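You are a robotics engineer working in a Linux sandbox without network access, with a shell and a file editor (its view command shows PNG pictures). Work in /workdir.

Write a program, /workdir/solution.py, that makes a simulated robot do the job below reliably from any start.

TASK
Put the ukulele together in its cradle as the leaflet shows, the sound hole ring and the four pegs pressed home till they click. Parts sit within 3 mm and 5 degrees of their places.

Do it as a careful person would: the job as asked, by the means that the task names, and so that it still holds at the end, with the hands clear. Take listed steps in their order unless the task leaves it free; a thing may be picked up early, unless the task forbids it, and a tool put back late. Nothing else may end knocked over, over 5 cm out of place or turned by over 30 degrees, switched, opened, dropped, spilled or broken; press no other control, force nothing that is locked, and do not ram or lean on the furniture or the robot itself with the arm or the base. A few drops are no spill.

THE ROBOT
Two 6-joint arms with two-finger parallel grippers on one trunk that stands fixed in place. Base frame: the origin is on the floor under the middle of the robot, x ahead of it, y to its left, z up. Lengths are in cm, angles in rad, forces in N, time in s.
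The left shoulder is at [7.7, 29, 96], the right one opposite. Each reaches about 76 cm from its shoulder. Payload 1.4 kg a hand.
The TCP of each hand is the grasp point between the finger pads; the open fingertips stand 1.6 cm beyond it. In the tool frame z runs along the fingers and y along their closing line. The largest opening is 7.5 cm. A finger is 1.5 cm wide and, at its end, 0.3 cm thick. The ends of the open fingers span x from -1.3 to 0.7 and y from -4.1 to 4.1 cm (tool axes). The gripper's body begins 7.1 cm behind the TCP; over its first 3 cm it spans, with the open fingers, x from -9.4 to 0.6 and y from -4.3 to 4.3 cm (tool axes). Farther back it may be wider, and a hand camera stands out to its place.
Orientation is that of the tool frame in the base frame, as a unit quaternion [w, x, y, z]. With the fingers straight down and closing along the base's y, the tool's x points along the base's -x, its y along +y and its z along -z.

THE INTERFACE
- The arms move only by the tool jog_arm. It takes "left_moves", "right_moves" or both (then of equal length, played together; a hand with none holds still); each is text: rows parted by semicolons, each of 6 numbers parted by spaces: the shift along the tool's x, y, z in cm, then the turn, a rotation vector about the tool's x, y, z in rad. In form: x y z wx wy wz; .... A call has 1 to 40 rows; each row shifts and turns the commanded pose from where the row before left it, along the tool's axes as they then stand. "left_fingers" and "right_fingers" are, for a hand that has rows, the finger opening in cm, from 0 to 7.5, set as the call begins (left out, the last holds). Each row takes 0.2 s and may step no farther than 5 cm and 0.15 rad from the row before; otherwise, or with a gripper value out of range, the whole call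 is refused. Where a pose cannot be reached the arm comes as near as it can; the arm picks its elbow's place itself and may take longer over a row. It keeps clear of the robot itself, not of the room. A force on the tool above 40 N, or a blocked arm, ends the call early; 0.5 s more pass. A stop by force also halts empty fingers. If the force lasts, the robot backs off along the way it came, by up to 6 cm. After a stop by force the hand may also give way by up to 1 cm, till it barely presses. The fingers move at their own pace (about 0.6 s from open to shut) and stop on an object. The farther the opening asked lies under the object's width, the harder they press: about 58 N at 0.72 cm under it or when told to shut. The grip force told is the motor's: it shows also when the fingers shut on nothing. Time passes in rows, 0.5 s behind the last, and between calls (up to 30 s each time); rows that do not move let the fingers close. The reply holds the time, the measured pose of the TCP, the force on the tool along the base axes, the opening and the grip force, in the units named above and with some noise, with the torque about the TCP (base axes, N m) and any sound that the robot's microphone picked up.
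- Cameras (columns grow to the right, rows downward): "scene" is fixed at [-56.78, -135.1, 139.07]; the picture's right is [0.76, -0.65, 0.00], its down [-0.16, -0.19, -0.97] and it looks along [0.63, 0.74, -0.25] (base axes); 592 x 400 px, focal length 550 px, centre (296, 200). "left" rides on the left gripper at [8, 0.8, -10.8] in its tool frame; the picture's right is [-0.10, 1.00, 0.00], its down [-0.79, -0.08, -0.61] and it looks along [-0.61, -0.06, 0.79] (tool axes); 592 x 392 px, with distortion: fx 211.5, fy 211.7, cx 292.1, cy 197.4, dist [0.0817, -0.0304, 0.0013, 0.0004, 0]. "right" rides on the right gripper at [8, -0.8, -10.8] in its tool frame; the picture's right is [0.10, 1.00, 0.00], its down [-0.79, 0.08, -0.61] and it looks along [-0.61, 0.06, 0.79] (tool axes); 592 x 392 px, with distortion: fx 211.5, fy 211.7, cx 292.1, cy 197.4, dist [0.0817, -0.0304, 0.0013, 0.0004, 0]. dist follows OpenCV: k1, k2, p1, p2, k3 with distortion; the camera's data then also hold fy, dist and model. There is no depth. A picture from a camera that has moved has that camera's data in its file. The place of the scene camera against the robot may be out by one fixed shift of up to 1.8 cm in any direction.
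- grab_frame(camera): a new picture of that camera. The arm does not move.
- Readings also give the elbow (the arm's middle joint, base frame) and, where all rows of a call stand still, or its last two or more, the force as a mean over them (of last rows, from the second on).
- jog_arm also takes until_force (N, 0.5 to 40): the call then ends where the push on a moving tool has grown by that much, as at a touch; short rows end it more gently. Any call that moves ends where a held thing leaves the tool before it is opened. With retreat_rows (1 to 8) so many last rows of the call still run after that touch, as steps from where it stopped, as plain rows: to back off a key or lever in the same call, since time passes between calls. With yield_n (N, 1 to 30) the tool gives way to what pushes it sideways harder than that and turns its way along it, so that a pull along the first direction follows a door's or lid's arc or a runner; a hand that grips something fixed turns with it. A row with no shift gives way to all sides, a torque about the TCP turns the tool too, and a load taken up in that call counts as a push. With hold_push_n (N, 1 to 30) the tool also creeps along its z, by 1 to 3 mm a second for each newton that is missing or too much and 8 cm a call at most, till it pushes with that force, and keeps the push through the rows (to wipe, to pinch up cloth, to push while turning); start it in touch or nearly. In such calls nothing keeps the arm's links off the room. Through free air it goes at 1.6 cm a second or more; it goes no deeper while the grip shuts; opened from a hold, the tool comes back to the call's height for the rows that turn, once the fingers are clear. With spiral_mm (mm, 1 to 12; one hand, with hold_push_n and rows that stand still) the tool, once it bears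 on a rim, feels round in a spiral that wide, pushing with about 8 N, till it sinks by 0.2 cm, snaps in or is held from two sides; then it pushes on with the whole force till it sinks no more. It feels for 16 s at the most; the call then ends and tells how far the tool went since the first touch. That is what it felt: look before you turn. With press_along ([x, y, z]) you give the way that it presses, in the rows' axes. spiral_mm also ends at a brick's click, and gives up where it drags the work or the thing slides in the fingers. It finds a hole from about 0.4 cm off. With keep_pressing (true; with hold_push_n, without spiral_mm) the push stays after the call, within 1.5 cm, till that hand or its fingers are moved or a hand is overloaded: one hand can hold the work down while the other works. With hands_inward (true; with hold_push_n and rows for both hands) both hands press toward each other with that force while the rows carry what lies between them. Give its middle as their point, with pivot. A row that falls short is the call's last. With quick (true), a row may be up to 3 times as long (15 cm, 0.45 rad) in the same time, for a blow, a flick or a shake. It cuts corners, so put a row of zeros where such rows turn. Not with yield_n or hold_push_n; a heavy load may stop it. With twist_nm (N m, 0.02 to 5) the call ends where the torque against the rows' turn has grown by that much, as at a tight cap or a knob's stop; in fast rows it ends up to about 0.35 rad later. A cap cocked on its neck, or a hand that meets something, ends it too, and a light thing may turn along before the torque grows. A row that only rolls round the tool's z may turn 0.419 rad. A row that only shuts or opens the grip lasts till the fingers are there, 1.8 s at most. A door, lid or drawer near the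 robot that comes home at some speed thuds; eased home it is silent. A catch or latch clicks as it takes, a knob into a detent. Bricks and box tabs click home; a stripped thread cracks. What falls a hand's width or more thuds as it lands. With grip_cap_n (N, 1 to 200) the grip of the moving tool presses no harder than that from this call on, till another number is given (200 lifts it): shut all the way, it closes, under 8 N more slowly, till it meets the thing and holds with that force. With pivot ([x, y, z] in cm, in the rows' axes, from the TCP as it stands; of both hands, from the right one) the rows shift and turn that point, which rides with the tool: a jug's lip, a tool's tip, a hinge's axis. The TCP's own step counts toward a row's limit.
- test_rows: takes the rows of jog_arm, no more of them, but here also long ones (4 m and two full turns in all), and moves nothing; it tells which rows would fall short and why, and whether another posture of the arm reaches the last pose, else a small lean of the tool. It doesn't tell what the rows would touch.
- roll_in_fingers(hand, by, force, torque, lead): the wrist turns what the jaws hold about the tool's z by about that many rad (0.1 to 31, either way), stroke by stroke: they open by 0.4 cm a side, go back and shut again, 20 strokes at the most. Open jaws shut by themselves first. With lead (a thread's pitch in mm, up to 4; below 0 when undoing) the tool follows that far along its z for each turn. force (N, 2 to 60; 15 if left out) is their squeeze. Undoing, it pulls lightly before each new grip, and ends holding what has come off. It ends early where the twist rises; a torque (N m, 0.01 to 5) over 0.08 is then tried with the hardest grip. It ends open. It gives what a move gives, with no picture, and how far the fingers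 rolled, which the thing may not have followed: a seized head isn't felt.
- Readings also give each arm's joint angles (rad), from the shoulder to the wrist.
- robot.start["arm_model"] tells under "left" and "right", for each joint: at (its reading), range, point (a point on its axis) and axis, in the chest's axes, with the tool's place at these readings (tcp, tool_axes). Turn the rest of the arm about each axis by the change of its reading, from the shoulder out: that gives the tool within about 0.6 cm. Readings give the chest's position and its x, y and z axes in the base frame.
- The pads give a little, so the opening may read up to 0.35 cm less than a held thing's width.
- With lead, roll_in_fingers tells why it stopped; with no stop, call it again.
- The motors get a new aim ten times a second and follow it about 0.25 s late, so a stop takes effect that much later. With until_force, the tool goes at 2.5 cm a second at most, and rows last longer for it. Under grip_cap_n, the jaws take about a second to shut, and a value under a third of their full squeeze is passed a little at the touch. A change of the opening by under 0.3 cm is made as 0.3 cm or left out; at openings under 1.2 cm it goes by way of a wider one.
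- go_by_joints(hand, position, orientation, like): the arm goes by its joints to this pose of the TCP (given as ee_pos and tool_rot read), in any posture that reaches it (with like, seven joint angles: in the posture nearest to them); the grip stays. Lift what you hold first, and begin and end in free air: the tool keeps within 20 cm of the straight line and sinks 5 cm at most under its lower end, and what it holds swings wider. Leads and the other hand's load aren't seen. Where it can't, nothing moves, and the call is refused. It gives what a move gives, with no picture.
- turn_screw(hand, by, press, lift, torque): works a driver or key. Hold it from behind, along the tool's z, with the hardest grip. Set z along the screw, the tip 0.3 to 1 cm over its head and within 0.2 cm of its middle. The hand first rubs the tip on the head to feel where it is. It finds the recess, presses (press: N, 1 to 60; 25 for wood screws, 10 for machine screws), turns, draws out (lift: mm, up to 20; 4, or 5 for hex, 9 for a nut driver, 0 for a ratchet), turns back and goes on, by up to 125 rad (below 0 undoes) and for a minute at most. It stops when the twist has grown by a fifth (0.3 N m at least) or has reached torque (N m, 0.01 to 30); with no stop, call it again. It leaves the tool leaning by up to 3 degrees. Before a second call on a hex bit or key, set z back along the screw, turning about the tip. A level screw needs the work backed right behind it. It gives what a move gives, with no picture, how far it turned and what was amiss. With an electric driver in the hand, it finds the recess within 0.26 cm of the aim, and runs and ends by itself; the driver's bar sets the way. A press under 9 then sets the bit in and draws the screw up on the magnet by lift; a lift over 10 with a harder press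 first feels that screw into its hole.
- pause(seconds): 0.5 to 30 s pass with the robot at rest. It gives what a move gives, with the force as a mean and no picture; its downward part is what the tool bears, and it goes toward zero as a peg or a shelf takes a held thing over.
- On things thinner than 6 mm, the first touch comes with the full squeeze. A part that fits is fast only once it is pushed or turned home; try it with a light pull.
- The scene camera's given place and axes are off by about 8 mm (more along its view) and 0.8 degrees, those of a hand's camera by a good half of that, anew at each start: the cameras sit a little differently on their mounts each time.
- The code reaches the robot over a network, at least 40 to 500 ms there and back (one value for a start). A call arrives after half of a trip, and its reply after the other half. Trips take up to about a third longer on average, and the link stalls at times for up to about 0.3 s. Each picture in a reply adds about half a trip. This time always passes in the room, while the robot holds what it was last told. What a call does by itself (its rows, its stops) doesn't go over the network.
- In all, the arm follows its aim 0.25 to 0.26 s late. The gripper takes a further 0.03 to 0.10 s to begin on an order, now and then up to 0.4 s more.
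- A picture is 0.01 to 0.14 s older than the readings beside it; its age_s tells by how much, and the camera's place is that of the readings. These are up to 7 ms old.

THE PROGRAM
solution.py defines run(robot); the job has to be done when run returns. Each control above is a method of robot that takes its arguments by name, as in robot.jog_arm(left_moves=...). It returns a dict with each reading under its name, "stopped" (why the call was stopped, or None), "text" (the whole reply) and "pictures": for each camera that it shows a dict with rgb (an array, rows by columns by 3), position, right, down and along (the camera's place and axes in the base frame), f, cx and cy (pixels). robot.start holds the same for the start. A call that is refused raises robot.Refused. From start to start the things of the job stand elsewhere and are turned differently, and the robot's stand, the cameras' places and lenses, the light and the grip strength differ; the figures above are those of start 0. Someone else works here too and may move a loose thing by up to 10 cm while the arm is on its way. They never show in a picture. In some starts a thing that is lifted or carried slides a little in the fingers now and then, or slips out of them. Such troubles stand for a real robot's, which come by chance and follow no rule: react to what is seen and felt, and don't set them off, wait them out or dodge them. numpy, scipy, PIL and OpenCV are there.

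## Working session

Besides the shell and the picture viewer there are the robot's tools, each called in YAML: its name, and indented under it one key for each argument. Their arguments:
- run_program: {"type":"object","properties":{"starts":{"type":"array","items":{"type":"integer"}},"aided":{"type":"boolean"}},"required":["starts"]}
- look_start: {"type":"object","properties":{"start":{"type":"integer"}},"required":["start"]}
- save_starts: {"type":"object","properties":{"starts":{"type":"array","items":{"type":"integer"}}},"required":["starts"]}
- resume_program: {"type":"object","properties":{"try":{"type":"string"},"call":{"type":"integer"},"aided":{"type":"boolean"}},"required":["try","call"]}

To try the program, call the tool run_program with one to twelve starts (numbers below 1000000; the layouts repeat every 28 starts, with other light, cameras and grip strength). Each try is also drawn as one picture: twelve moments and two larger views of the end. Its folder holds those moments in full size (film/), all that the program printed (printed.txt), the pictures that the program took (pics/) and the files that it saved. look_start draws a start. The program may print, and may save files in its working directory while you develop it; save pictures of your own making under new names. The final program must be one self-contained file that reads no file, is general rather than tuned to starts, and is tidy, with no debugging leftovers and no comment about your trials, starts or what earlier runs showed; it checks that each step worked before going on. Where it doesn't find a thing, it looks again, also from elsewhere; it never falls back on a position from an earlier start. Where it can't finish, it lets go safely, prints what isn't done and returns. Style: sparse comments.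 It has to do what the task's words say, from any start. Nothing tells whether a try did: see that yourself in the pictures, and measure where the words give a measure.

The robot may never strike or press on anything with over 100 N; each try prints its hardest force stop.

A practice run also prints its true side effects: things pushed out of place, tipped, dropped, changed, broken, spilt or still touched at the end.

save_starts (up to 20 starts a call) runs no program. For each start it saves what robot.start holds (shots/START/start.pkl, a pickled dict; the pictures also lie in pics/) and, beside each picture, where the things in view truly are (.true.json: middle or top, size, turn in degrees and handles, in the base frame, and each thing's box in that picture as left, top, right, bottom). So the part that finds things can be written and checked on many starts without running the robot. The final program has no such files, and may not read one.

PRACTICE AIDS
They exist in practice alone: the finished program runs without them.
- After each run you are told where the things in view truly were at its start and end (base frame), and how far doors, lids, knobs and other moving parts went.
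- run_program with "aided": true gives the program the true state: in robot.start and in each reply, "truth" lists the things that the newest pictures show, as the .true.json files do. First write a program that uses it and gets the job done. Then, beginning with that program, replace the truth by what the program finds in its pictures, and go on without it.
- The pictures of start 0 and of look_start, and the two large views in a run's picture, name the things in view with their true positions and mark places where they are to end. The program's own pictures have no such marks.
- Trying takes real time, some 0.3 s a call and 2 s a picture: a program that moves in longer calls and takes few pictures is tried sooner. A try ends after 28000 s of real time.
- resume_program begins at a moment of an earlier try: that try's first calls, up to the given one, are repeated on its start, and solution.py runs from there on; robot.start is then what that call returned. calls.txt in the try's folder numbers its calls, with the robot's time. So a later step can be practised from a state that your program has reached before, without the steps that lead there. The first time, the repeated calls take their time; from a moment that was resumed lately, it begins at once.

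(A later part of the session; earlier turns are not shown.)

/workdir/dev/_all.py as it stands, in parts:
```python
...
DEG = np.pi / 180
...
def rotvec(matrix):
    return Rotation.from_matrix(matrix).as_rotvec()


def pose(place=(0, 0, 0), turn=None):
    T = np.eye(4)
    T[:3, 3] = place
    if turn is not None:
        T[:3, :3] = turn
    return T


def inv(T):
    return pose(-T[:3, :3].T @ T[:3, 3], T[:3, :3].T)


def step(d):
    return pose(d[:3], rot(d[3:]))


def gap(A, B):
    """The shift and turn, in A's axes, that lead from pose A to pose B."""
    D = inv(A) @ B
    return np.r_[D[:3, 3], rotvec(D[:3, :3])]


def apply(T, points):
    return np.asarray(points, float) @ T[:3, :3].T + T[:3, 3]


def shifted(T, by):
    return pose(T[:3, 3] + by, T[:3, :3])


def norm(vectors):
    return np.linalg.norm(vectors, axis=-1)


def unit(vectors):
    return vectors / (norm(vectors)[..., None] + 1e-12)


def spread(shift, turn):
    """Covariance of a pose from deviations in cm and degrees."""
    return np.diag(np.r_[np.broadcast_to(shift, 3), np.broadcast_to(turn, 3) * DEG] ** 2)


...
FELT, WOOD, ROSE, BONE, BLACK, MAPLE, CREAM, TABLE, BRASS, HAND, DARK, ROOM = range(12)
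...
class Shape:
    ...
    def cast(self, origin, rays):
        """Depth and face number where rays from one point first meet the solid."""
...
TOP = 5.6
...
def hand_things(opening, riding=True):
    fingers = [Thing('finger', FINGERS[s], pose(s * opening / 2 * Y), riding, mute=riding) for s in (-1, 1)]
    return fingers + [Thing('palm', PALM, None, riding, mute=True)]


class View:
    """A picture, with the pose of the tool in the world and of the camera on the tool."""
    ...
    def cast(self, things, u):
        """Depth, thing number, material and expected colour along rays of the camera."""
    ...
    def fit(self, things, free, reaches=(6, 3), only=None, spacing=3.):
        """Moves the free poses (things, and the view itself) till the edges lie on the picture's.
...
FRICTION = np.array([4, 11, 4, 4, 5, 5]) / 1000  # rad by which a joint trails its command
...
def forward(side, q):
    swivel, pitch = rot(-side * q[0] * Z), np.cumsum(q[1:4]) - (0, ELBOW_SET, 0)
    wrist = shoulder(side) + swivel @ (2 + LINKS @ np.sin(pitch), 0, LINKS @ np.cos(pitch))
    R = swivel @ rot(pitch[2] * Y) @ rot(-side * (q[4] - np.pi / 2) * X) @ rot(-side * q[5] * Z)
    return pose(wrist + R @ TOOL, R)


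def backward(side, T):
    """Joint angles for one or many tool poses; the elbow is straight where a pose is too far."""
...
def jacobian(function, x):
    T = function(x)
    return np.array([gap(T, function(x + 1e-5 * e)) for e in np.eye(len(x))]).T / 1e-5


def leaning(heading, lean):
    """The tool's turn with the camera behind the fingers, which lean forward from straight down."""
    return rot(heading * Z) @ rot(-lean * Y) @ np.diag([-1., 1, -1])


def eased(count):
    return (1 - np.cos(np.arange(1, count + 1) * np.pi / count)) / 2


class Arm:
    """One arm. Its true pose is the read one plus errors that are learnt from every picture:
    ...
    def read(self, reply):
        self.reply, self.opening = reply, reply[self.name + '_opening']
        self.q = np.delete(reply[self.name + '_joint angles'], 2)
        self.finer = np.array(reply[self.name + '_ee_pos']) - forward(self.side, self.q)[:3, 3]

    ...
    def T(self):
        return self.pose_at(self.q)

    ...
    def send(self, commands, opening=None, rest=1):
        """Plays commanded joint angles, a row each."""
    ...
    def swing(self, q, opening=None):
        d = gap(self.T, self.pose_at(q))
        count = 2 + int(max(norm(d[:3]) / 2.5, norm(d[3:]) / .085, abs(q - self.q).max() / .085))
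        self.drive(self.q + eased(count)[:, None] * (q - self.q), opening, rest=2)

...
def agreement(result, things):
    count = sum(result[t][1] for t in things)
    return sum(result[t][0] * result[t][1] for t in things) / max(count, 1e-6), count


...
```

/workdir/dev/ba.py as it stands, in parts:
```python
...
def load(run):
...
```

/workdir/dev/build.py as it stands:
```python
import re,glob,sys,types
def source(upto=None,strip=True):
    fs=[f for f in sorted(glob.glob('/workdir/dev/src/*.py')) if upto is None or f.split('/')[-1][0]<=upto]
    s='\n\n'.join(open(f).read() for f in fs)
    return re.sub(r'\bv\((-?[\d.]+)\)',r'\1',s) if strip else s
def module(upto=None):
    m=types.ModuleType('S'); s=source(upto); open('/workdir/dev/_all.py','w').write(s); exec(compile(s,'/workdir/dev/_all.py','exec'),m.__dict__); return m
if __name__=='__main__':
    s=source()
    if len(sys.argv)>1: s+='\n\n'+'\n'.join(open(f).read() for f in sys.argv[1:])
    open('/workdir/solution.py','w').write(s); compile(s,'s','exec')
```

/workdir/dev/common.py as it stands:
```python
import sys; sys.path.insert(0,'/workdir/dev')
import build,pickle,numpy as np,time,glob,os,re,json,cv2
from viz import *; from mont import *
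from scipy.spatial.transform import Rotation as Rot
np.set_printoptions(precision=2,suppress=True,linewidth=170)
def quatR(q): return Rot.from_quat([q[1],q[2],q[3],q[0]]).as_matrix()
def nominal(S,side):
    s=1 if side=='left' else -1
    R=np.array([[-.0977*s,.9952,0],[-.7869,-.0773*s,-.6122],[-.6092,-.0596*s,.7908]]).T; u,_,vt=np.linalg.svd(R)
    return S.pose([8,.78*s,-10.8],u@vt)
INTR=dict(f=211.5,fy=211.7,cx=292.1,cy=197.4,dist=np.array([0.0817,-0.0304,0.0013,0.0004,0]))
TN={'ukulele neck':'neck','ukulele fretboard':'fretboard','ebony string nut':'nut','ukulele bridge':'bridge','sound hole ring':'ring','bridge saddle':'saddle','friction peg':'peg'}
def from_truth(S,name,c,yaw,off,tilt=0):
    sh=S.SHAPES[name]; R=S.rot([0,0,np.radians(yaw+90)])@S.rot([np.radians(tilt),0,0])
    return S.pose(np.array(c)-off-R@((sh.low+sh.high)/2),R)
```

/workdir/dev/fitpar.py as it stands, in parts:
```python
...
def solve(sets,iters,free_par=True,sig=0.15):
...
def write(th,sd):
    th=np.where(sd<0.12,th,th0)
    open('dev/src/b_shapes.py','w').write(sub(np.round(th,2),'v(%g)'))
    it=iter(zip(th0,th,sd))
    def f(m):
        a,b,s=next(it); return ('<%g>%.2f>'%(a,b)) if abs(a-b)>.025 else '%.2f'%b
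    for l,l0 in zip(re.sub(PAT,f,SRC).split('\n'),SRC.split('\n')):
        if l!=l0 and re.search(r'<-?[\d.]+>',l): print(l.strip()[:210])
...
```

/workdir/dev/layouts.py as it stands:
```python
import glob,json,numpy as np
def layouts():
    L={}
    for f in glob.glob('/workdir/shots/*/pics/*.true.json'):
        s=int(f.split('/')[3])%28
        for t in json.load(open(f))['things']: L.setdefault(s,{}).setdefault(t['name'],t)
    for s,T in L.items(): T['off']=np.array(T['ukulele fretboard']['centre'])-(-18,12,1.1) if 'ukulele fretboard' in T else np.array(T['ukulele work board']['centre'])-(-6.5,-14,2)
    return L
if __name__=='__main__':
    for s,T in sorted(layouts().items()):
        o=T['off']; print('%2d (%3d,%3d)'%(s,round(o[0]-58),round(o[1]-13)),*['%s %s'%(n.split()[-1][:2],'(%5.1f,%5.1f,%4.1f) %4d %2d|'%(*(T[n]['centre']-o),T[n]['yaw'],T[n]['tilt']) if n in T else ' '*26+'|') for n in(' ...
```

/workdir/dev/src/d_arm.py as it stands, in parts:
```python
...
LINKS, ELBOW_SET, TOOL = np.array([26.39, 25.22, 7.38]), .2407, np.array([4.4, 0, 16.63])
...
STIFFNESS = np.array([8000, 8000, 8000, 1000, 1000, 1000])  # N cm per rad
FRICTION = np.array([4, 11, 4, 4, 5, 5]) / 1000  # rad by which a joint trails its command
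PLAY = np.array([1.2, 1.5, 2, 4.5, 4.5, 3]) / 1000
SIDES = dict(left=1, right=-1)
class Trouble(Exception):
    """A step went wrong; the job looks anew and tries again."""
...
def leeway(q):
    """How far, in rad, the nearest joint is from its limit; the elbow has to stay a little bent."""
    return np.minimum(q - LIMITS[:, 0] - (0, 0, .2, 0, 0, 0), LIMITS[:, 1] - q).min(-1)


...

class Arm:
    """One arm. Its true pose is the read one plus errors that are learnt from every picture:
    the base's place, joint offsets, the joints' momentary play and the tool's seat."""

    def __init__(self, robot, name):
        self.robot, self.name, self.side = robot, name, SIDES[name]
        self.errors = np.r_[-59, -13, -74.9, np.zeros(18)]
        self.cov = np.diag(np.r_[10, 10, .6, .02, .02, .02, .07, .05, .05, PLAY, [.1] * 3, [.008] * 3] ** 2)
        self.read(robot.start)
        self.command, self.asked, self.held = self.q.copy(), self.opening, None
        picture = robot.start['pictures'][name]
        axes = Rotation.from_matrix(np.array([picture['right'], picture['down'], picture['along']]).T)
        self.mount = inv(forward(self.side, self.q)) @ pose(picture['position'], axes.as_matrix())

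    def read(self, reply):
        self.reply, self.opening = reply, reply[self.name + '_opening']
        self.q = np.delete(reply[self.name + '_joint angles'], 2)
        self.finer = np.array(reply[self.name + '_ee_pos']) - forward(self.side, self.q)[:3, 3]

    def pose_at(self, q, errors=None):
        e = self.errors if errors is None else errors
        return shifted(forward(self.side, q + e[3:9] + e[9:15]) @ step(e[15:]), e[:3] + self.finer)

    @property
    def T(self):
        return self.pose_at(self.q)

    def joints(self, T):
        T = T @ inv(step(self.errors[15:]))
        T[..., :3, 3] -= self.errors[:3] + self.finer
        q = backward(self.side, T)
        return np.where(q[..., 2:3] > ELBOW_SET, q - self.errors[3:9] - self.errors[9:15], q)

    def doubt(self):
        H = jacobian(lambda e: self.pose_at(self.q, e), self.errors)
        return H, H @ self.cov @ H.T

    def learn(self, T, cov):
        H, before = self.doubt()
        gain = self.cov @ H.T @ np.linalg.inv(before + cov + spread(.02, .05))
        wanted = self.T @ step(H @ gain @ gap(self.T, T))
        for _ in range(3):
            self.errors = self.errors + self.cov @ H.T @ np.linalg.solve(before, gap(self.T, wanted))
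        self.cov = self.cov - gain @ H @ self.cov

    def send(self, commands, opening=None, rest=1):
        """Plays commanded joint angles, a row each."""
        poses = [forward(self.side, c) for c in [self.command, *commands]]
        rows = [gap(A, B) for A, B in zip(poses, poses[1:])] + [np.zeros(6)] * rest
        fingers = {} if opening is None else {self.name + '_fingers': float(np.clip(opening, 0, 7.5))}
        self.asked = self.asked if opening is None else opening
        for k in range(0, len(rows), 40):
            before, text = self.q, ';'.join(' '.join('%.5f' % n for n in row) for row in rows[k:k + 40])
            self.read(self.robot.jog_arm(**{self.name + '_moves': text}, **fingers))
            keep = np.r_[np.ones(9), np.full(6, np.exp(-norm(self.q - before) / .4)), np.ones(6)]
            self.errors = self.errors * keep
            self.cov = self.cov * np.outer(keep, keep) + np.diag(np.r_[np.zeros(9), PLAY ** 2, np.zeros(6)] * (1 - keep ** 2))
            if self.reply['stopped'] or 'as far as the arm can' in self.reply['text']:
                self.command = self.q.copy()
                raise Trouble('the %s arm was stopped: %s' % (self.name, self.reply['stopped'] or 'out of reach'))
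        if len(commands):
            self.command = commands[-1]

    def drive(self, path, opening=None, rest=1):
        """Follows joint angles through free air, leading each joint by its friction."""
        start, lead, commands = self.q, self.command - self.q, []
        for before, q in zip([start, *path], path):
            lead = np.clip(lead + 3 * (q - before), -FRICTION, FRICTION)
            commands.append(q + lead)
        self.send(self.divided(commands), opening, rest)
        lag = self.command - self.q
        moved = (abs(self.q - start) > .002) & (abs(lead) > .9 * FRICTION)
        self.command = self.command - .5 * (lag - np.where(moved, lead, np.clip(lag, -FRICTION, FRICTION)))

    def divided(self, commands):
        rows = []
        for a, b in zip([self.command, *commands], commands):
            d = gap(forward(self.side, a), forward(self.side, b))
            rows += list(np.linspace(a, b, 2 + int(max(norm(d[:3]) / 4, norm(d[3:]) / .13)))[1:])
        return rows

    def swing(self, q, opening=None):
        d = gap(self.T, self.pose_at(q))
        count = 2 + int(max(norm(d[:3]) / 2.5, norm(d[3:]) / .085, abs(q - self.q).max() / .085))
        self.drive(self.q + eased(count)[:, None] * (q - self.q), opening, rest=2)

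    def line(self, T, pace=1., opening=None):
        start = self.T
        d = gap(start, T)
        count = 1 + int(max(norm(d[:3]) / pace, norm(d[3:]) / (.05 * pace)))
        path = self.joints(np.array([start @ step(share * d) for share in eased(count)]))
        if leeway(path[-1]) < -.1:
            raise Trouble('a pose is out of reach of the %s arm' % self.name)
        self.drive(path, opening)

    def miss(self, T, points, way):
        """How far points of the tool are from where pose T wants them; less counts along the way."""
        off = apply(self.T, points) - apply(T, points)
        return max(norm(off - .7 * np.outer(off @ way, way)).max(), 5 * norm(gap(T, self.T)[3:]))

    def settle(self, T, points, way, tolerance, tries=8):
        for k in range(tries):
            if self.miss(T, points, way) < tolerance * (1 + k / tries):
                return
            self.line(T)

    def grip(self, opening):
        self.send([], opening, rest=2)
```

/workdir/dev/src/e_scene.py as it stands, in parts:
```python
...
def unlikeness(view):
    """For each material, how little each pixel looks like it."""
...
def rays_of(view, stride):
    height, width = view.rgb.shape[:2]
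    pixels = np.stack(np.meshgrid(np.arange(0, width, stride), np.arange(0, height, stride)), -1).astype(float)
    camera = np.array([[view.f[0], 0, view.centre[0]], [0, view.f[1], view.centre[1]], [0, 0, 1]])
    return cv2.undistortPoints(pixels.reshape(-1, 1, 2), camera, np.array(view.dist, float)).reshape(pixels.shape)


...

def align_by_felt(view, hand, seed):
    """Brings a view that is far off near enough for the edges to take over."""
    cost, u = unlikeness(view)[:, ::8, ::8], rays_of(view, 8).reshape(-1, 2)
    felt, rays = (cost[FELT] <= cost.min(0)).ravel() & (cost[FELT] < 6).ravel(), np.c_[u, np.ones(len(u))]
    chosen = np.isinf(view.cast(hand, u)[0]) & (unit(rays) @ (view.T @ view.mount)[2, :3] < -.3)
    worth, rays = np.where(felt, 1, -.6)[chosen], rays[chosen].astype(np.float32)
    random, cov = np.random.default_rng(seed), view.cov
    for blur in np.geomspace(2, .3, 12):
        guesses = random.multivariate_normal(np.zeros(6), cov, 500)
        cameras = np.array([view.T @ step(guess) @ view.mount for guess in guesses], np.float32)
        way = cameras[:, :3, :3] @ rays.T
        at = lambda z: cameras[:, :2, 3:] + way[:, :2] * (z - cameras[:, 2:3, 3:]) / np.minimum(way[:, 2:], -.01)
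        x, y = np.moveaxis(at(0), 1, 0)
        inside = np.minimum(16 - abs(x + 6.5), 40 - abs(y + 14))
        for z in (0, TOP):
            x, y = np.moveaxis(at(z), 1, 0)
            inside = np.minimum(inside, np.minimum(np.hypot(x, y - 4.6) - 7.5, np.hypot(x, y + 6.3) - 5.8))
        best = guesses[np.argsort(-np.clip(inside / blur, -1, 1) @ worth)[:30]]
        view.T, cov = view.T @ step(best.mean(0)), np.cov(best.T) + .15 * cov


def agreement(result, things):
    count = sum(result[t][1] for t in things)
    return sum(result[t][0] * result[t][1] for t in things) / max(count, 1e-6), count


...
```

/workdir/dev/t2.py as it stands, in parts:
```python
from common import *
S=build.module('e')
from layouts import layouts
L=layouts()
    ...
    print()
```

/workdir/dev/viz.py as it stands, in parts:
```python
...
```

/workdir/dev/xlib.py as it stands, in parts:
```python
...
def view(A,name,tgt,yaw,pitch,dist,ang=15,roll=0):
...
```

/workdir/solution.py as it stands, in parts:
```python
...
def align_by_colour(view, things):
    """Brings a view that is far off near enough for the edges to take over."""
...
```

```bash
cd /workdir; python - <<'EOF'
s=open('dev/src/e_scene.py').read()
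a=s.index('def align_by_felt'); b=s.index('def agreement')
s=s[:a]+'''def align_by_colour(view, hand, seed):
    """Brings a view that is far off near enough for the edges to take over."""
    cost, u = unlikeness(view)[:, ::8, ::8], rays_of(view, 8).reshape(-1, 2)
    rays = np.c_[u, np.ones(len(u))].astype(np.float32)
    chosen = np.isinf(view.cast(hand, u)[0]) & (unit(rays) @ (view.T @ view.mount)[2, :3] < -.3) & (cost.min(0) < 8).ravel()
    material, rays = cost.argmin(0).ravel()[chosen], rays[chosen]
    on_felt = np.select([material == FELT, np.isin(material, (WOOD, DARK))], [1, -.05], -.4)
    on_body = np.select([material == FELT, material == WOOD], [-1, .6], 0)
    random, cov = np.random.default_rng(seed), view.cov
    for blur in np.geomspace(2, .3, 12):
        guesses = random.multivariate_normal(np.zeros(6), cov, 500)
        cameras = np.array([view.T @ step(guess) @ view.mount for guess in guesses], np.float32)
        way = np.moveaxis(cameras[:, :3, :3] @ rays.T, 1, 0)
        origin = cameras[:, :3, 3].T[..., None]
        (x, y), top = (origin[:2] + way[:2] * (z - origin[2]) / np.minimum(way[2], -.01) for z in (0, TOP))
        board = np.minimum(16 - abs(x + 6.5), 40 - abs(y + 14))
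        body = np.max([r - np.hypot(p[0], p[1] - middle) for p in ((x, y), top) for middle, r in ((4.6, 7.5), (-6.3, 5.8))], 0)
        score = np.clip(board / blur, -1, 1) @ on_felt + np.clip(body / blur, -1, 1) @ on_body
        best = guesses[np.argsort(-score)[:30]]
        view.T, cov = view.T @ step(best.mean(0)), np.cov(best.T) + .15 * cov


'''+s[b:]
open('dev/src/e_scene.py','w').write(s)
EOF
cd dev; sed -i 's/align_by_felt/align_by_colour/' t2.py; python t2.py
```

```text
0 [63.  13.  74.9] left 0.82 0.2 0.2 [-62.7 -12.8 -75. ] 0.7s | right 0.71 0.7 0.9 [-62.4 -13.3 -75. ] 0.6s | 
11 [63.  18.  74.9] left 0.75 1.0 1.0 [-63.8 -18.  -74.9] 0.6s | right 0.75 0.7 0.9 [-63.4 -17.6 -74.9] 0.6s | 
14 [68.  18.  74.9] left 0.72 2.5 2.8 [-66.1 -17.8 -74.9] 0.6s | right 0.76 0.6 1.3 [-67.4 -17.7 -75. ] 0.6s | 
15 [58.  13.  74.9] left 0.81 1.2 1.4 [-58.4 -13.4 -74.8] 0.6s | right 0.77 0.7 1.4 [-57.1 -13.  -74.9] 0.7s | 
17 [58.  23.  74.9] left 0.75 1.1 1.7 [-58.2 -22.3 -74.9] 0.6s | right 0.70 1.0 2.7 [-57.2 -23.4 -75. ] 0.6s | 
18 [63.   8.  74.9] left 0.84 1.1 0.7 [-64.6  -7.8 -75. ] 0.6s | right 0.71 0.4 0.3 [-63.5  -8.1 -74.8] 0.6s | 
19 [53.  18.  74.9] left 0.79 0.9 1.4 [-52.6 -17.7 -74.9] 0.6s | right 0.74 2.2 3.2 [-55.  -17.3 -75. ] 0.6s | 
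23 [58.   3.  74.9] left 0.82 0.9 0.5 [-58.7  -3.  -74.9] 0.6s | right 0.71 1.2 1.0 [-56.4  -3.5 -74.9] 0.7s | 
4 [58.  18.  74.9] left 0.81 1.2 1.5 [-58.2 -17.6 -74.9] 0.6s | right 0.76 0.9 0.9 [-58.8 -17.6 -75. ] 0.6s | 
8 [58.  18.  74.9] left 0.83 1.1 1.2 [-58.4 -17.7 -75. ] 0.7s | right 0.71 0.2 0.5 [-58.3 -18.4 -74.9] 0.6s | 
```

```bash
cd /workdir; cat > dev/run_rep.py <<'EOF'
import pickle
def run(robot):
    np.set_printoptions(precision=1,suppress=True,linewidth=150)
    arm=Arm(robot,'left'); rng=np.random.default_rng(0)
    q0=backward(1,pose((58,15,92),leaning(0,25*DEG))); arm.swing(q0,2)
    sg=np.array([1,-1,1,1,1,1.]); log=[]
    J=jacobian(lambda q: forward(1,q),q0)
    for amp,n,prof in ((20,1,'e'),(20,3,'e'),(20,6,'e'),(40,1,'e'),(40,3,'e'),(40,6,'e'),(40,6,'x'),(80,3,'e'),(80,6,'x')):
        res=[]
        for k in range(7):
            c=q0+rng.normal(0,.003,6); far=c+sg*(amp/1000+FRICTION)
            w=eased(n) if prof=='e' else 1-(1-np.arange(1,n+1)/n)**3
            arm.send([(arm.command+far)/2,far,far]+list(far+w[:,None]*(c-far)),rest=1)
            res.append((arm.q-c)*sg*1000)
        res=np.array(res); log.append(res); print(amp,n,prof,'mean',res.mean(0),'sd',res.std(0),'mm',((res*sg/1000)@J[:3].T).std(0)*10)
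    print(repr(arm.reply['text'][:600]))
EOF
python dev/build.py dev/run_rep.py
```

```text
(no output)
```

run_program:
  starts: [27,13]

```text
start 27: the program ran to its end; ended at 140 s after 64 calls; force stops 0; side effects: none; picture: runs/016_start27/film.png
truly, at the start (base frame, cm): ukulele neck middle [41.5, -19.2, 77.2], turned -90.0 degrees; ukulele fretboard middle [40.0, 25.0, 76.0], turned -90.0 degrees; ebony string nut middle [54.5, 33.5, 76.2], turned -90.0 degrees; ukulele bridge middle [52.0, -8.2, 75.4], turned 159.0 degrees; sound hole ring middle [47.7, 40.2, 75.1], turned 129.0 degrees; friction peg middle [51.3, -35.0, 76.5], turned 0.0 degrees; friction peg middle [55.5, -35.0, 76.5], turned 0.0 degrees; friction peg middle [59.7, -35.0, 76.5], turned 0.0 degrees; friction peg middle [63.9, -35.0, 76.5], turned 0.0 degrees; ukulele work board middle [51.5, -1.0, 76.9], turned -90.0 degrees; ukulele body middle [58.0, 13.0, 78.0], turned -90.0 degrees; yellow patch plug middle [60.5, -49.4, 74.7], turned -90.0 degrees; yellow patch plug middle [60.5, -45.2, 74.7], turned -90.0 degrees; green patch plug middle [60.5, -53.6, 74.7], turned -90.0 degrees; green patch plug middle [60.5, -57.8, 74.7], turned -90.0 degrees
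truly, at the end (base frame, cm): ukulele neck middle [41.5, -19.2, 77.2], turned -90.0 degrees; ukulele fretboard middle [40.0, 25.0, 76.0], turned -90.0 degrees; ebony string nut middle [54.5, 33.5, 76.2], turned -90.0 degrees; ukulele bridge middle [52.0, -8.2, 75.4], turned 159.0 degrees; sound hole ring middle [47.7, 40.2, 75.1], turned 129.0 degrees; friction peg middle [51.3, -35.0, 76.5], turned 0.0 degrees; friction peg middle [55.5, -35.0, 76.5], turned 0.0 degrees; friction peg middle [59.7, -35.0, 76.5], turned 0.0 degrees; friction peg middle [63.9, -35.0, 76.5], turned 0.0 degrees; ukulele body middle [58.0, 13.0, 78.0], turned -90.0 degrees; ukulele work board middle [51.5, -1.0, 76.9], turned -90.0 degrees; ukulele kit leaflet middle [83.4, 3.2, 87.3], turned -87.0 degrees; blue patch plug middle [60.5, 43.2, 74.7], turned -90.0 degrees; blue patch plug middle [60.5, 47.4, 74.7], turned -90.0 degrees; blue pedal lead middle [71.4, 45.3, 74.3]; red patch plug middle [60.5, 51.6, 74.7], turned -90.0 degrees
20 1 e mean [5.4 9.5 4.8 2.4 5.  5.9] sd [1.3 1.8 6.2 5.7 2.  2. ] mm [1.3 0.5 1.4]
20 3 e mean [ 4.5 10.5  3.3  1.   5.4  6.3] sd [0.6 2.7 6.1 6.9 1.8 1.9] mm [1.1 0.2 1.3]
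20 6 e mean [ 3.6  7.8 -4.6  6.   5.5  7.6] sd [0.9 2.1 6.4 4.2 2.1 2. ] mm [1.  0.4 0.9]
40 1 e mean [  4.4   5.1 -13.2  11.7   5.6   7.2] sd [1.3 4.1 6.4 5.  2.6 2. ] mm [1.3 0.3 1.3]
40 3 e mean [  2.4   2.6 -17.   11.3   5.6   6.9] sd [1.  6.  9.1 6.7 2.1 2.4] mm [0.5 0.6 1.3]
40 6 e mean [  5.3   2.1 -13.9  11.5   8.3   8. ] sd [ 1.5  6.7 10.8  5.6  2.4  0.9] mm [0.7 0.5 1.1]
40 6 x mean [  5.1  -7.4 -31.   17.7   8.1   9.1] sd [1.4 2.1 6.5 6.1 2.8 1.6] mm [0.8 0.5 1.6]
80 3 e mean [  2.9  -4.  -26.6  17.3   8.4   8.6] sd [1.7 5.1 8.4 7.9 2.4 2.4] mm [0.8 0.7 0.8]
80 6 x mean [  4.5 -11.7 -37.7  24.    7.4   6.9] sd [0.6 2.  6.1 5.4 1.6 1.1] mm [0.9 0.3 1.4]
'time_s: 140.3\nleft_ee_pos: [58.24, 14.7, 92.03]\nleft_tool_rot: [0.219, -0.002, 0.976, 0.001]\nleft_contact_force: [0.9, 0.1, 0.7]\nleft_wrist_torque: [0.01, 0.03, 0.01]\nleft_opening: 2.04\nleft_finger_force: 0.1\nleft_joint angles: [0.304, 0.958, 0.0, 0.674, 1.087, 1.702, 0.278]\nleft_elbow: [28.51, 23.0, 111.18]\nright_ee_pos: [25.92, -46.82, 98.73]\nright_tool_rot: [0.0, 0.003, 1.0, -0.006]\nright_contact_force: [-0.2, -0.6, 0.3]\nright_wrist_torque: [-0.02, -0.01, -0.04]\nright_opening: 7.51\nright_finger_force: 0.2\nright_joint angles: [-0.6, 0.084, 0.0, 1.709, 1.342, 1.581, -0.593]\nright_elbow: [9.5,'

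start 13: the program ran to its end; ended at 153 s after 64 calls; force stops 0; side effects: none; picture: runs/016_start13/film.png
truly, at the start (base frame, cm): ukulele neck middle [40.6, -7.2, 76.2], turned -27.0 degrees; ukulele fretboard middle [30.0, 35.0, 76.0], turned -90.0 degrees; ebony string nut middle [44.5, 43.5, 76.2], turned -90.0 degrees; ukulele bridge middle [26.7, 18.5, 75.4], turned 11.0 degrees; bridge saddle middle [49.8, 41.2, 75.4], turned 61.0 degrees; sound hole ring middle [37.7, 41.2, 75.4], turned 74.0 degrees; friction peg middle [41.3, -25.0, 76.5], turned 0.0 degrees; friction peg middle [45.5, -25.0, 76.5], turned 0.0 degrees; friction peg middle [49.7, -25.0, 76.5], turned 0.0 degrees; friction peg middle [53.9, -25.0, 76.5], turned 0.0 degrees; ukulele body middle [48.0, 23.0, 78.0], turned -90.0 degrees; ukulele work board middle [41.5, 9.0, 76.9], turned -90.0 degrees; green patch plug middle [50.5, -43.6, 74.7], turned -90.0 degrees; yellow patch plug middle [50.5, -39.4, 74.7], turned -90.0 degrees; green patch plug middle [50.5, -47.8, 74.7], turned -90.0 degrees; yellow patch plug middle [50.5, -35.2, 74.7], turned -90.0 degrees
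truly, at the end (base frame, cm): ukulele neck middle [40.6, -7.2, 76.2], turned -27.0 degrees; ukulele fretboard middle [30.0, 35.0, 76.0], turned -90.0 degrees; ebony string nut middle [44.5, 43.5, 76.2], turned -90.0 degrees; ukulele bridge middle [26.7, 18.5, 75.4], turned 11.0 degrees; bridge saddle middle [49.8, 41.2, 75.4], turned 61.0 degrees; sound hole ring middle [37.7, 41.2, 75.4], turned 74.0 degrees; friction peg middle [41.3, -25.0, 76.5], turned 0.0 degrees; friction peg middle [45.5, -25.0, 76.5], turned 0.0 degrees; friction peg middle [49.7, -25.0, 76.5], turned 0.0 degrees; friction peg middle [53.9, -25.0, 76.5], turned 0.0 degrees; ukulele kit leaflet middle [73.1, 9.4, 87.3], turned -83.0 degrees; ukulele body middle [48.0, 23.0, 78.0], turned -90.0 degrees; ukulele work board middle [41.5, 9.0, 76.9], turned -90.0 degrees; green patch plug middle [50.5, -43.6, 74.7], turned -90.0 degrees; yellow patch plug middle [50.5, -39.4, 74.7], turned -90.0 degrees; green patch plug middle [50.5, -47.8, 74.7], turned -90.0 degrees
20 1 e mean [3.5 9.2 6.7 3.3 2.9 6.1] sd [1.3 2.7 5.9 3.9 2.1 1.9] mm [0.8 0.6 1.2]
20 3 e mean [3.7 8.9 1.3 6.9 5.8 5.2] sd [1.5 4.2 8.7 4.7 3.5 1.1] mm [0.9 0.6 1. ]
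20 6 e mean [ 2.6  6.8 -7.2 13.7  4.5  6.3] sd [0.9 4.8 9.3 5.  2.6 1.9] mm [1.3 0.5 0.9]
40 1 e mean [  2.4   4.1 -17.   16.7   4.2   7.6] sd [1.4 2.7 9.  6.3 0.9 3.1] mm [1.3 0.9 1.7]
40 3 e mean [  1.4   2.4 -17.3  20.2   5.1   6.9] sd [1.6 4.5 8.2 4.6 1.9 3.1] mm [1.2 0.7 1.1]
40 6 e mean [  2.4   0.1 -21.1  19.9   4.2   6.2] sd [ 1.7  5.7 11.   5.1  1.9  1.4] mm [1.1 0.5 1. ]
40 6 x mean [  2.6  -7.8 -34.1  27.4   5.8   6.7] sd [ 0.8  6.3 11.9  7.   2.3  1.4] mm [0.9 0.4 0.7]
80 3 e mean [  1.3  -6.7 -36.   28.    8.1   8. ] sd [ 1.2  8.9 15.5  8.6  2.3  2. ] mm [1.1 0.8 1.1]
80 6 x mean [  1.5  -9.  -30.9  21.4   3.8   4.6] sd [0.8 5.1 8.2 6.8 3.6 1.9] mm [1.4 0.4 2.6]
'time_s: 153.2\nleft_ee_pos: [58.19, 14.84, 91.69]\nleft_tool_rot: [0.217, -0.002, 0.976, 0.005]\nleft_contact_force: [-0.2, -0.1, -1.3]\nleft_wrist_torque: [0.04, 0.0, 0.0]\nleft_opening: 2.03\nleft_finger_force: 0.1\nleft_joint angles: [0.302, 0.958, 0.0, 0.686, 1.08, 1.707, 0.278]\nleft_elbow: [28.51, 23.0, 111.2]\nright_ee_pos: [28.86, -42.38, 98.46]\nright_tool_rot: [-0.001, 0.003, 1.0, -0.006]\nright_contact_force: [0.5, -0.3, -0.3]\nright_wrist_torque: [0.0, 0.0, 0.0]\nright_opening: 7.51\nright_finger_force: 0.0\nright_joint angles: [-0.421, 0.099, 0.0, 1.702, 1.335, 1.583, -0.414]\nright_elbow: [10.21'
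```

```bash
cd /workdir; cat > dev/run_rep.py <<'EOF'
import pickle
def run(robot):
    np.set_printoptions(precision=1,suppress=True,linewidth=170)
    arm=Arm(robot,'left'); rng=np.random.default_rng(0)
    T0=pose((54,15,90),leaning(0,25*DEG)); q0=backward(1,T0); arm.swing(q0,2); T0=forward(1,arm.command)
    from scipy.spatial.transform import Rotation as Ro
    def now():
        r=arm.reply; w=r['left_tool_rot']; return np.r_[(np.array(r['left_ee_pos'])-T0[:3,3])*10,rotvec(Ro.from_quat([*w[1:],w[0]]).as_matrix()@T0[:3,:3].T)*1000]
    c=lambda d: backward(1,shifted(T0,np.array(d,float)))
    print('same path')
    for k in range(5):
        arm.send([c((-1,1,1))]*3+[c(np.array((-1,1,1))*w) for w in (.6,.3,.1,0)],rest=1); a=now(); arm.send([],rest=3); print(a,now()[:3])
    print('x varied')
    for k in range(8):
        d=np.array((.04*k,0,0)); arm.send([c((-1,1,1)+d)]*3+[c(np.array((-1,1,1))*w+d) for w in (.6,.3,.1,0)],rest=1); print(now()-np.r_[d*10,0,0,0])
    for ax in range(3):
        print('creep',ax); arm.send([c(-np.eye(3)[ax])]*3+[c((0,0,0))]); o=[]
        for k in range(14):
            d=np.eye(3)[ax]*.04*k; arm.send([c(d)]); o.append(now()[:3])
        print(np.array(o).T)
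EOF
python dev/build.py dev/run_rep.py
```

```text
(no output)
```

run_program:
  starts: [27]

```text
start 27: the program ran to its end; ended at 83 s after 64 calls; force stops 0; side effects: none; picture: runs/017_start27/film.png
truly, at the start (base frame, cm): ukulele neck middle [41.5, -19.2, 77.2], turned -90.0 degrees; ukulele fretboard middle [40.0, 25.0, 76.0], turned -90.0 degrees; ebony string nut middle [54.5, 33.5, 76.2], turned -90.0 degrees; ukulele bridge middle [52.0, -8.2, 75.4], turned 159.0 degrees; sound hole ring middle [47.7, 40.2, 75.1], turned 129.0 degrees; friction peg middle [51.3, -35.0, 76.5], turned 0.0 degrees; friction peg middle [55.5, -35.0, 76.5], turned 0.0 degrees; friction peg middle [59.7, -35.0, 76.5], turned 0.0 degrees; friction peg middle [63.9, -35.0, 76.5], turned 0.0 degrees; ukulele work board middle [51.5, -1.0, 76.9], turned -90.0 degrees; ukulele body middle [58.0, 13.0, 78.0], turned -90.0 degrees; yellow patch plug middle [60.5, -49.4, 74.7], turned -90.0 degrees; yellow patch plug middle [60.5, -45.2, 74.7], turned -90.0 degrees; green patch plug middle [60.5, -53.6, 74.7], turned -90.0 degrees; green patch plug middle [60.5, -57.8, 74.7], turned -90.0 degrees
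truly, at the end (base frame, cm): ukulele neck middle [41.5, -19.2, 77.2], turned -90.0 degrees; ukulele fretboard middle [40.0, 25.0, 76.0], turned -90.0 degrees; ebony string nut middle [54.5, 33.5, 76.2], turned -90.0 degrees; ukulele bridge middle [52.0, -8.2, 75.4], turned 159.0 degrees; sound hole ring middle [47.7, 40.2, 75.1], turned 129.0 degrees; friction peg middle [51.3, -35.0, 76.5], turned 0.0 degrees; friction peg middle [55.5, -35.0, 76.5], turned 0.0 degrees; friction peg middle [59.7, -35.0, 76.5], turned 0.0 degrees; friction peg middle [63.9, -35.0, 76.5], turned 0.0 degrees; ukulele body middle [58.0, 13.0, 78.0], turned -90.0 degrees; ukulele work board middle [51.5, -1.0, 76.9], turned -90.0 degrees; ukulele kit leaflet middle [83.4, 3.2, 87.3], turned -87.0 degrees; blue patch plug middle [60.5, 43.2, 74.7], turned -90.0 degrees; blue patch plug middle [60.5, 47.4, 74.7], turned -90.0 degrees; blue pedal lead middle [71.4, 45.3, 74.3]; red patch plug middle [60.5, 51.6, 74.7], turned -90.0 degrees
same path
[-1.1  1.1  2.2 -2.6 -0.1 -5.8] [-1.   1.   2.2]
[-0.7  0.9  2.7 -2.6 -2.1 -5.8] [-0.6  0.9  2.8]
[-1.6  1.1  2.5 -2.6 -2.1 -5.8] [-1.5  1.   2.6]
[-1.4  0.9  2.5 -2.6 -2.1 -5.8] [-1.4  0.9  2.6]
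[-0.7  0.5  2.5 -2.6 -4.  -5.8] [-0.7  0.4  2.6]
x varied
[-0.5  0.9  3.3 -2.6 -6.  -5.8]
[-0.9  1.   2.8 -2.6 -4.  -5.8]
[-0.4  1.2  3.4 -2.6 -6.  -5.8]
[-1.4  2.   2.5 -2.6 -4.  -5.8]
[-0.6  1.4  3.2 -2.6 -6.  -5.8]
[-0.5  1.9  2.8 -2.6 -6.  -5.8]
[ 0.9  2.8  2.7 -3.  -8.  -3.8]
[  0.9   2.2   3.8  -3.  -10.3  -3.8]
creep 0
[[ 1.3  1.4  1.3  1.3  2.   2.6  2.7  3.1  3.9  4.7  4.7  4.8  6.   6. ]
 [-0.5 -0.5 -0.5 -0.6 -0.6 -0.6 -0.6 -1.2 -0.7 -1.1 -1.1 -1.1 -1.1 -1.1]
 [ 6.1  6.1  4.4  4.4  4.5  4.4  4.4  3.7  4.3  3.9  3.9  3.9  3.4  3.5]]
creep 1
[[-0.  -0.   0.3  1.   1.   1.   0.9  0.8  1.   1.   1.2  1.1  1.1  1.1]
 [-2.2 -2.1 -0.9  0.1  0.2  0.7  0.8  1.4  2.1  2.2  3.   3.   3.8  3.8]
 [-3.1 -3.1 -3.5 -3.3 -3.3 -3.3 -3.3 -3.8 -3.8 -3.8 -3.9 -3.9 -4.  -4.1]]
creep 2
[[-0.4 -0.4  0.2  0.7  0.6  0.6  0.6  1.   1.1  0.8  0.7  0.7  0.8  0.8]
 [ 1.9  1.8  1.7  1.8  1.6  1.5  1.5  1.4  1.3  1.4  1.7  1.6  1.4  1.4]
 [-6.  -5.9 -4.9 -4.2 -4.  -3.8 -3.8 -2.3 -2.3 -2.2 -2.1 -2.  -0.5 -0.4]]
```

```bash
cd /workdir
python - <<'EOF'
s=open('dev/src/d_arm.py').read()
a=s.index('class Arm:')
s=s[:a]+'''class Arm:
    """One arm. Its true pose is the read one plus errors that are learnt from every picture:
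    the base's place, joint offsets, the tool's seat and the joints' momentary play.

    `aim` holds the joint angles that the present command would give in free air.
    """

    def __init__(self, robot, name):
        self.robot, self.name, self.side = robot, name, SIDES[name]
        self.errors = np.r_[-59, -13, -74.9, np.zeros(18)]
        self.cov = np.diag(np.r_[10, 10, .6, .02, .02, .02, .07, .05, .05, [.1] * 3, [.008] * 3, PLAY] ** 2)
        self.read(robot.start)
        self.aim, self.lead, self.held, self.heard = self.q, np.zeros(6), None, ''
        picture = robot.start['pictures'][name]
        axes = Rotation.from_matrix(np.array([picture['right'], picture['down'], picture['along']]).T)
        self.mount = inv(forward(self.side, self.q)) @ pose(picture['position'], axes.as_matrix())

    def read(self, reply):
        self.opening = reply[self.name + '_opening']
        self.q = np.delete(reply[self.name + '_joint angles'], 2)
        self.finer = np.array(reply[self.name + '_ee_pos']) - forward(self.side, self.q)[:3, 3]

    def pose_at(self, q, errors=None):
        e = self.errors if errors is None else errors
        return shifted(forward(self.side, q + e[3:9] + e[15:]) @ step(e[9:15]), e[:3] + self.finer)

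    @property
    def T(self):
        return self.pose_at(self.q)

    def joints(self, T):
        T = T @ inv(step(self.errors[9:15]))
        T[..., :3, 3] -= self.errors[:3] + self.finer
        q = backward(self.side, T)
        return np.where(q[..., 2:3] > ELBOW_SET, q - self.errors[3:9] - self.errors[15:], q)

    def doubt(self):
        H = jacobian(lambda e: self.pose_at(self.q, e), self.errors)
        return H, H @ self.cov @ H.T

    def learn(self, T, cov):
        self.errors[15:] = 0
        H, before = self.doubt()
        before = before + spread(.003, .01)
        for _ in range(4):
            self.errors = self.errors + self.cov @ H.T @ np.linalg.solve(before, gap(self.T, T))
        after = self.cov - self.cov @ H.T @ np.linalg.solve(before + cov + spread(.05, .1), H @ self.cov)
        self.cov[:15, :15] = after[:15, :15]

    def send(self, commands, opening, rest):
        poses = [forward(self.side, commands[0])]
        for a, b in zip(commands, commands[1:]):
            d = gap(forward(self.side, a), forward(self.side, b))
            poses += [forward(self.side, c) for c in np.linspace(a, b, 2 + int(max(norm(d[:3]) / 4, norm(d[3:]) / .13)))[1:]]
        rows = [gap(A, B) for A, B in zip(poses, poses[1:])] + [np.zeros(6)] * rest
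        fingers = {} if opening is None else {self.name + '_fingers': float(np.clip(opening, 0, 7.5))}
        for k in range(0, len(rows), 40):
            text = ';'.join(' '.join('%.5f' % n for n in row) for row in rows[k:k + 40])
            reply = self.robot.jog_arm(**{self.name + '_moves': text}, **fingers)
            self.read(reply)
            self.heard += reply['text'] #DEV
            if reply['stopped'] or 'as far as the arm can' in reply['text']:
                self.aim, self.lead = self.q, np.zeros(6)
                raise Trouble('the %s arm was stopped: %s' % (self.name, reply['stopped'] or 'out of reach'))

    def drive(self, path, opening=None, rest=1, loaded=False):
        """Follows joint angles, leading each joint by its friction."""
        start, commands = self.q, [self.aim + self.lead]
        for q in path:
            self.lead = np.clip(self.lead + 3 * (q - self.aim), -FRICTION, FRICTION)
            self.aim = q
            commands.append(q + self.lead)
        self.send(commands, opening, rest)
        if not loaded:
            moved = ((self.q - start) * np.sign(self.lead) > .002) & (abs(self.lead) > .9 * FRICTION)
            self.lead = np.where(moved, self.lead, np.clip(self.lead + self.aim - self.q, -FRICTION, FRICTION))
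            self.aim = self.q

    def swing(self, q, opening=None):
        d = gap(self.T, self.pose_at(q))
        count = 2 + int(max(norm(d[:3]) / 2.5, norm(d[3:]) / .085, abs(q - self.q).max() / .085))
        self.drive(self.aim + eased(count)[:, None] * (q - self.aim), opening, rest=2)

    def line(self, T, pace=1., opening=None, loaded=False):
        start = self.pose_at(self.aim)
        d = gap(start, T)
        count = 1 + int(max(norm(d[:3]) / pace, norm(d[3:]) / (.05 * pace)))
        path = self.joints(np.array([start @ step(share * d) for share in eased(count)]))
        if leeway(path[-1]) < -.15:
            raise Trouble('a pose is out of reach of the %s arm' % self.name)
        self.drive(path, opening, loaded=loaded)

    def miss(self, T, points, way):
        """How far points of the tool are from where pose T wants them; less counts along the way."""
        off = apply(self.T, points) - apply(T, points)
        return max(norm(off - .7 * np.outer(off @ way, way)).max(), 4 * norm(gap(T, self.T)[3:]))

    def settle(self, T, points, way, tolerance, tries=8):
        for k in range(tries):
            if self.miss(T, points, way) < tolerance * (1 + k / tries):
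                return
            self.line(T)

    def grip(self, opening):
        self.drive([], opening, rest=2, loaded=True)
'''
s=s.replace("FRICTION = np.array([4, 11, 4, 4, 5, 5]) / 1000","FRICTION = np.array([3.5, 9.5, 4, 3.5, 4.5, 5]) / 1000")
open('dev/src/d_arm.py','w').write(s)
EOF
cat > dev/t4.py <<'EOF'
from common import *
S=build.module('e')
# mount calibration from floor pictures vs given
for f in sorted(glob.glob('/workdir/runs/015_*/survey.pkl')):
    d=pickle.load(open(f,'rb')); st=int(re.findall(r'start(\d+)',f)[0])
    for side in S.SIDES:
        es=[e for e in d if e[1]==side]; m0=es[0][4]; out=[]
        for tag,name,q,finer,mount,pic in es:
            v=S.View(pic,m0,np.eye(4)); v.cov=S.spread(.35,.25); th=S.hand_things(7.5,False); r=v.fit(th,[v],(16,10,6,3,2)); out.append(np.r_[v.T[:3,3]-m0[:3,3],S.agreement(r,th)[0]])
        print(st,side[0],m0[:3,3]-nominal(S,side)[:3,3],S.rotvec(nominal(S,side)[:3,:3].T@m0[:3,:3])/S.DEG,*out)
EOF
cd dev; python t4.py
```

```text
0 l [-0.14  0.01 -0.05] [ 0.02  0.02 -0.03] [0.3  0.15 0.54 0.93] [0.29 0.15 0.56 0.98] [0.29 0.15 0.55 0.97] [0.3  0.15 0.55 0.92] [0.3  0.15 0.56 0.96]
0 r [0.   0.07 0.05] [-0.01 -0.09  0.04] [-0.24 -0.06 -0.05  1.  ] [-0.24 -0.05 -0.05  0.98] [-0.24 -0.05 -0.04  1.  ] [-0.25 -0.05 -0.06  0.96]
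11 l [-0.05 -0.02 -0.01] [ 0.12  0.06 -0.07] [-0.4  -0.09  0.39  0.95] [-0.4  -0.08  0.4   0.97] [-0.4  -0.09  0.42  0.99] [-0.4  -0.08  0.41  1.  ]
11 r [-0.3   0.08  0.38] [ 0.06  0.06 -0.03] [ 0.64 -0.33 -1.24  0.95] [ 0.64 -0.33 -1.24  0.96] [ 0.64 -0.33 -1.25  0.95] [ 0.65 -0.33 -1.28  0.96]
14 l [ 0.09 -0.04 -0.05] [ 0.05 -0.05 -0.19] [ 0.35 -0.26 -0.32  0.91] [ 0.34 -0.26 -0.3   0.92] [ 0.34 -0.26 -0.3   0.92] [ 0.35 -0.26 -0.31  1.  ]
14 r [-0.01 -0.09  0.1 ] [ 0.07  0.02 -0.05] [-0.48  0.57  0.41  0.9 ] [-0.47  0.57  0.38  0.99] [-0.48  0.58  0.4   0.99] [-0.47  0.57  0.39  0.96]
15 l [-0.09  0.09 -0.03] [-0.08  0.05 -0.01] [-0.37  0.24  0.17  1.  ] [-0.37  0.24  0.18  1.  ] [-0.38  0.24  0.19  0.92] [-0.37  0.24  0.18  0.99] [-0.37  0.25  0.17  0.98]
15 r [0.09 0.06 0.05] [-0.1   0.09  0.07] [0.05 0.34 0.09 0.96] [0.05 0.35 0.11 0.9 ] [0.05 0.35 0.1  0.95] [0.05 0.36 0.11 0.89]
17 l [ 0.09 -0.01 -0.02] [ 0.   -0.03 -0.  ] [-0.33 -0.5   0.25  1.  ] [-0.33 -0.51  0.25  0.98] [-0.33 -0.51  0.26  1.  ] [-0.33 -0.5   0.26  0.99]
17 r [ 0.03 -0.1   0.04] [-0.02  0.05  0.02] [ 0.09 -0.01  0.07  1.  ] [ 0.1  -0.01  0.07  0.98] [ 0.1  -0.01  0.08  0.96] [ 0.1  -0.01  0.07  0.99]
18 l [ 0.01  0.08 -0.04] [-0.03 -0.03  0.01] [-0.59 -0.03  0.34  0.98] [-0.59 -0.03  0.35  1.  ] [-0.59 -0.03  0.33  0.97] [-0.58 -0.04  0.34  0.99] [-0.59 -0.03  0.34  0.96]
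18 r [ 0.05 -0.08  0.05] [-0.02 -0.04 -0.03] [ 0.49  0.06 -0.44  0.97] [ 0.49  0.07 -0.43  1.  ] [ 0.5   0.07 -0.45  0.98] [ 0.5   0.07 -0.45  0.93]
19 l [-0.05 -0.09 -0.05] [-0.07 -0.03 -0.06] [-0.51 -0.15  0.49  1.  ] [-0.5  -0.16  0.5   0.98] [-0.49 -0.16  0.45  0.88] [-0.49 -0.15  0.51  0.84] [-0.5  -0.16  0.49  0.9 ]
19 r [-0.08  0.03  0.07] [-0.01  0.09 -0.05] [-0.16 -0.31 -0.28  1.  ] [-0.16 -0.3  -0.28  0.98] [-0.16 -0.3  -0.29  0.98] [-0.17 -0.3  -0.28  0.81]
23 l [-0.02 -0.08 -0.03] [ 0.03 -0.    0.  ] [-0.28 -0.15 -0.08  0.97] [-0.27 -0.15 -0.08  0.98] [-0.28 -0.15 -0.08  0.99] [-0.27 -0.15 -0.08  0.98] [-0.28 -0.15 -0.07  0.98]
23 r [-0.08 -0.05  0.07] [-0.    0.04  0.02] [0.1  0.2  0.05 0.96] [0.11 0.21 0.03 0.98] [0.1  0.2  0.03 0.97] [0.1  0.21 0.05 0.88]
4 l [ 0.03 -0.   -0.  ] [ 0.07 -0.02  0.08] [-0.51 -0.27 -0.19  1.  ] [-0.51 -0.27 -0.18  0.98] [-0.51 -0.27 -0.18  0.89] [-0.51 -0.27 -0.18  0.98] [-0.51 -0.27 -0.19  0.99]
4 r [ 0.01 -0.06  0.05] [0.08 0.04 0.1 ] [-0.14 -0.44 -0.05  1.  ] [-0.15 -0.44 -0.04  0.95] [-0.14 -0.44 -0.05  0.98] [-0.14 -0.44 -0.06  0.91]
8 l [ 0.    0.07 -0.04] [-0.12 -0.04 -0.05] [-0.16  0.12  0.2   1.  ] [-0.16  0.12  0.2   0.97] [-0.17  0.12  0.21  0.92] [-0.16  0.12  0.21  0.95] [-0.16  0.12  0.2   0.94]
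8 r [ 0.07 -0.03  0.09] [ 0.02 -0.02 -0.  ] [-0.14 -0.32  0.5   1.  ] [-0.14 -0.31  0.48  0.97] [-0.14 -0.32  0.48  0.98] [-0.14 -0.32  0.49  0.95]
```

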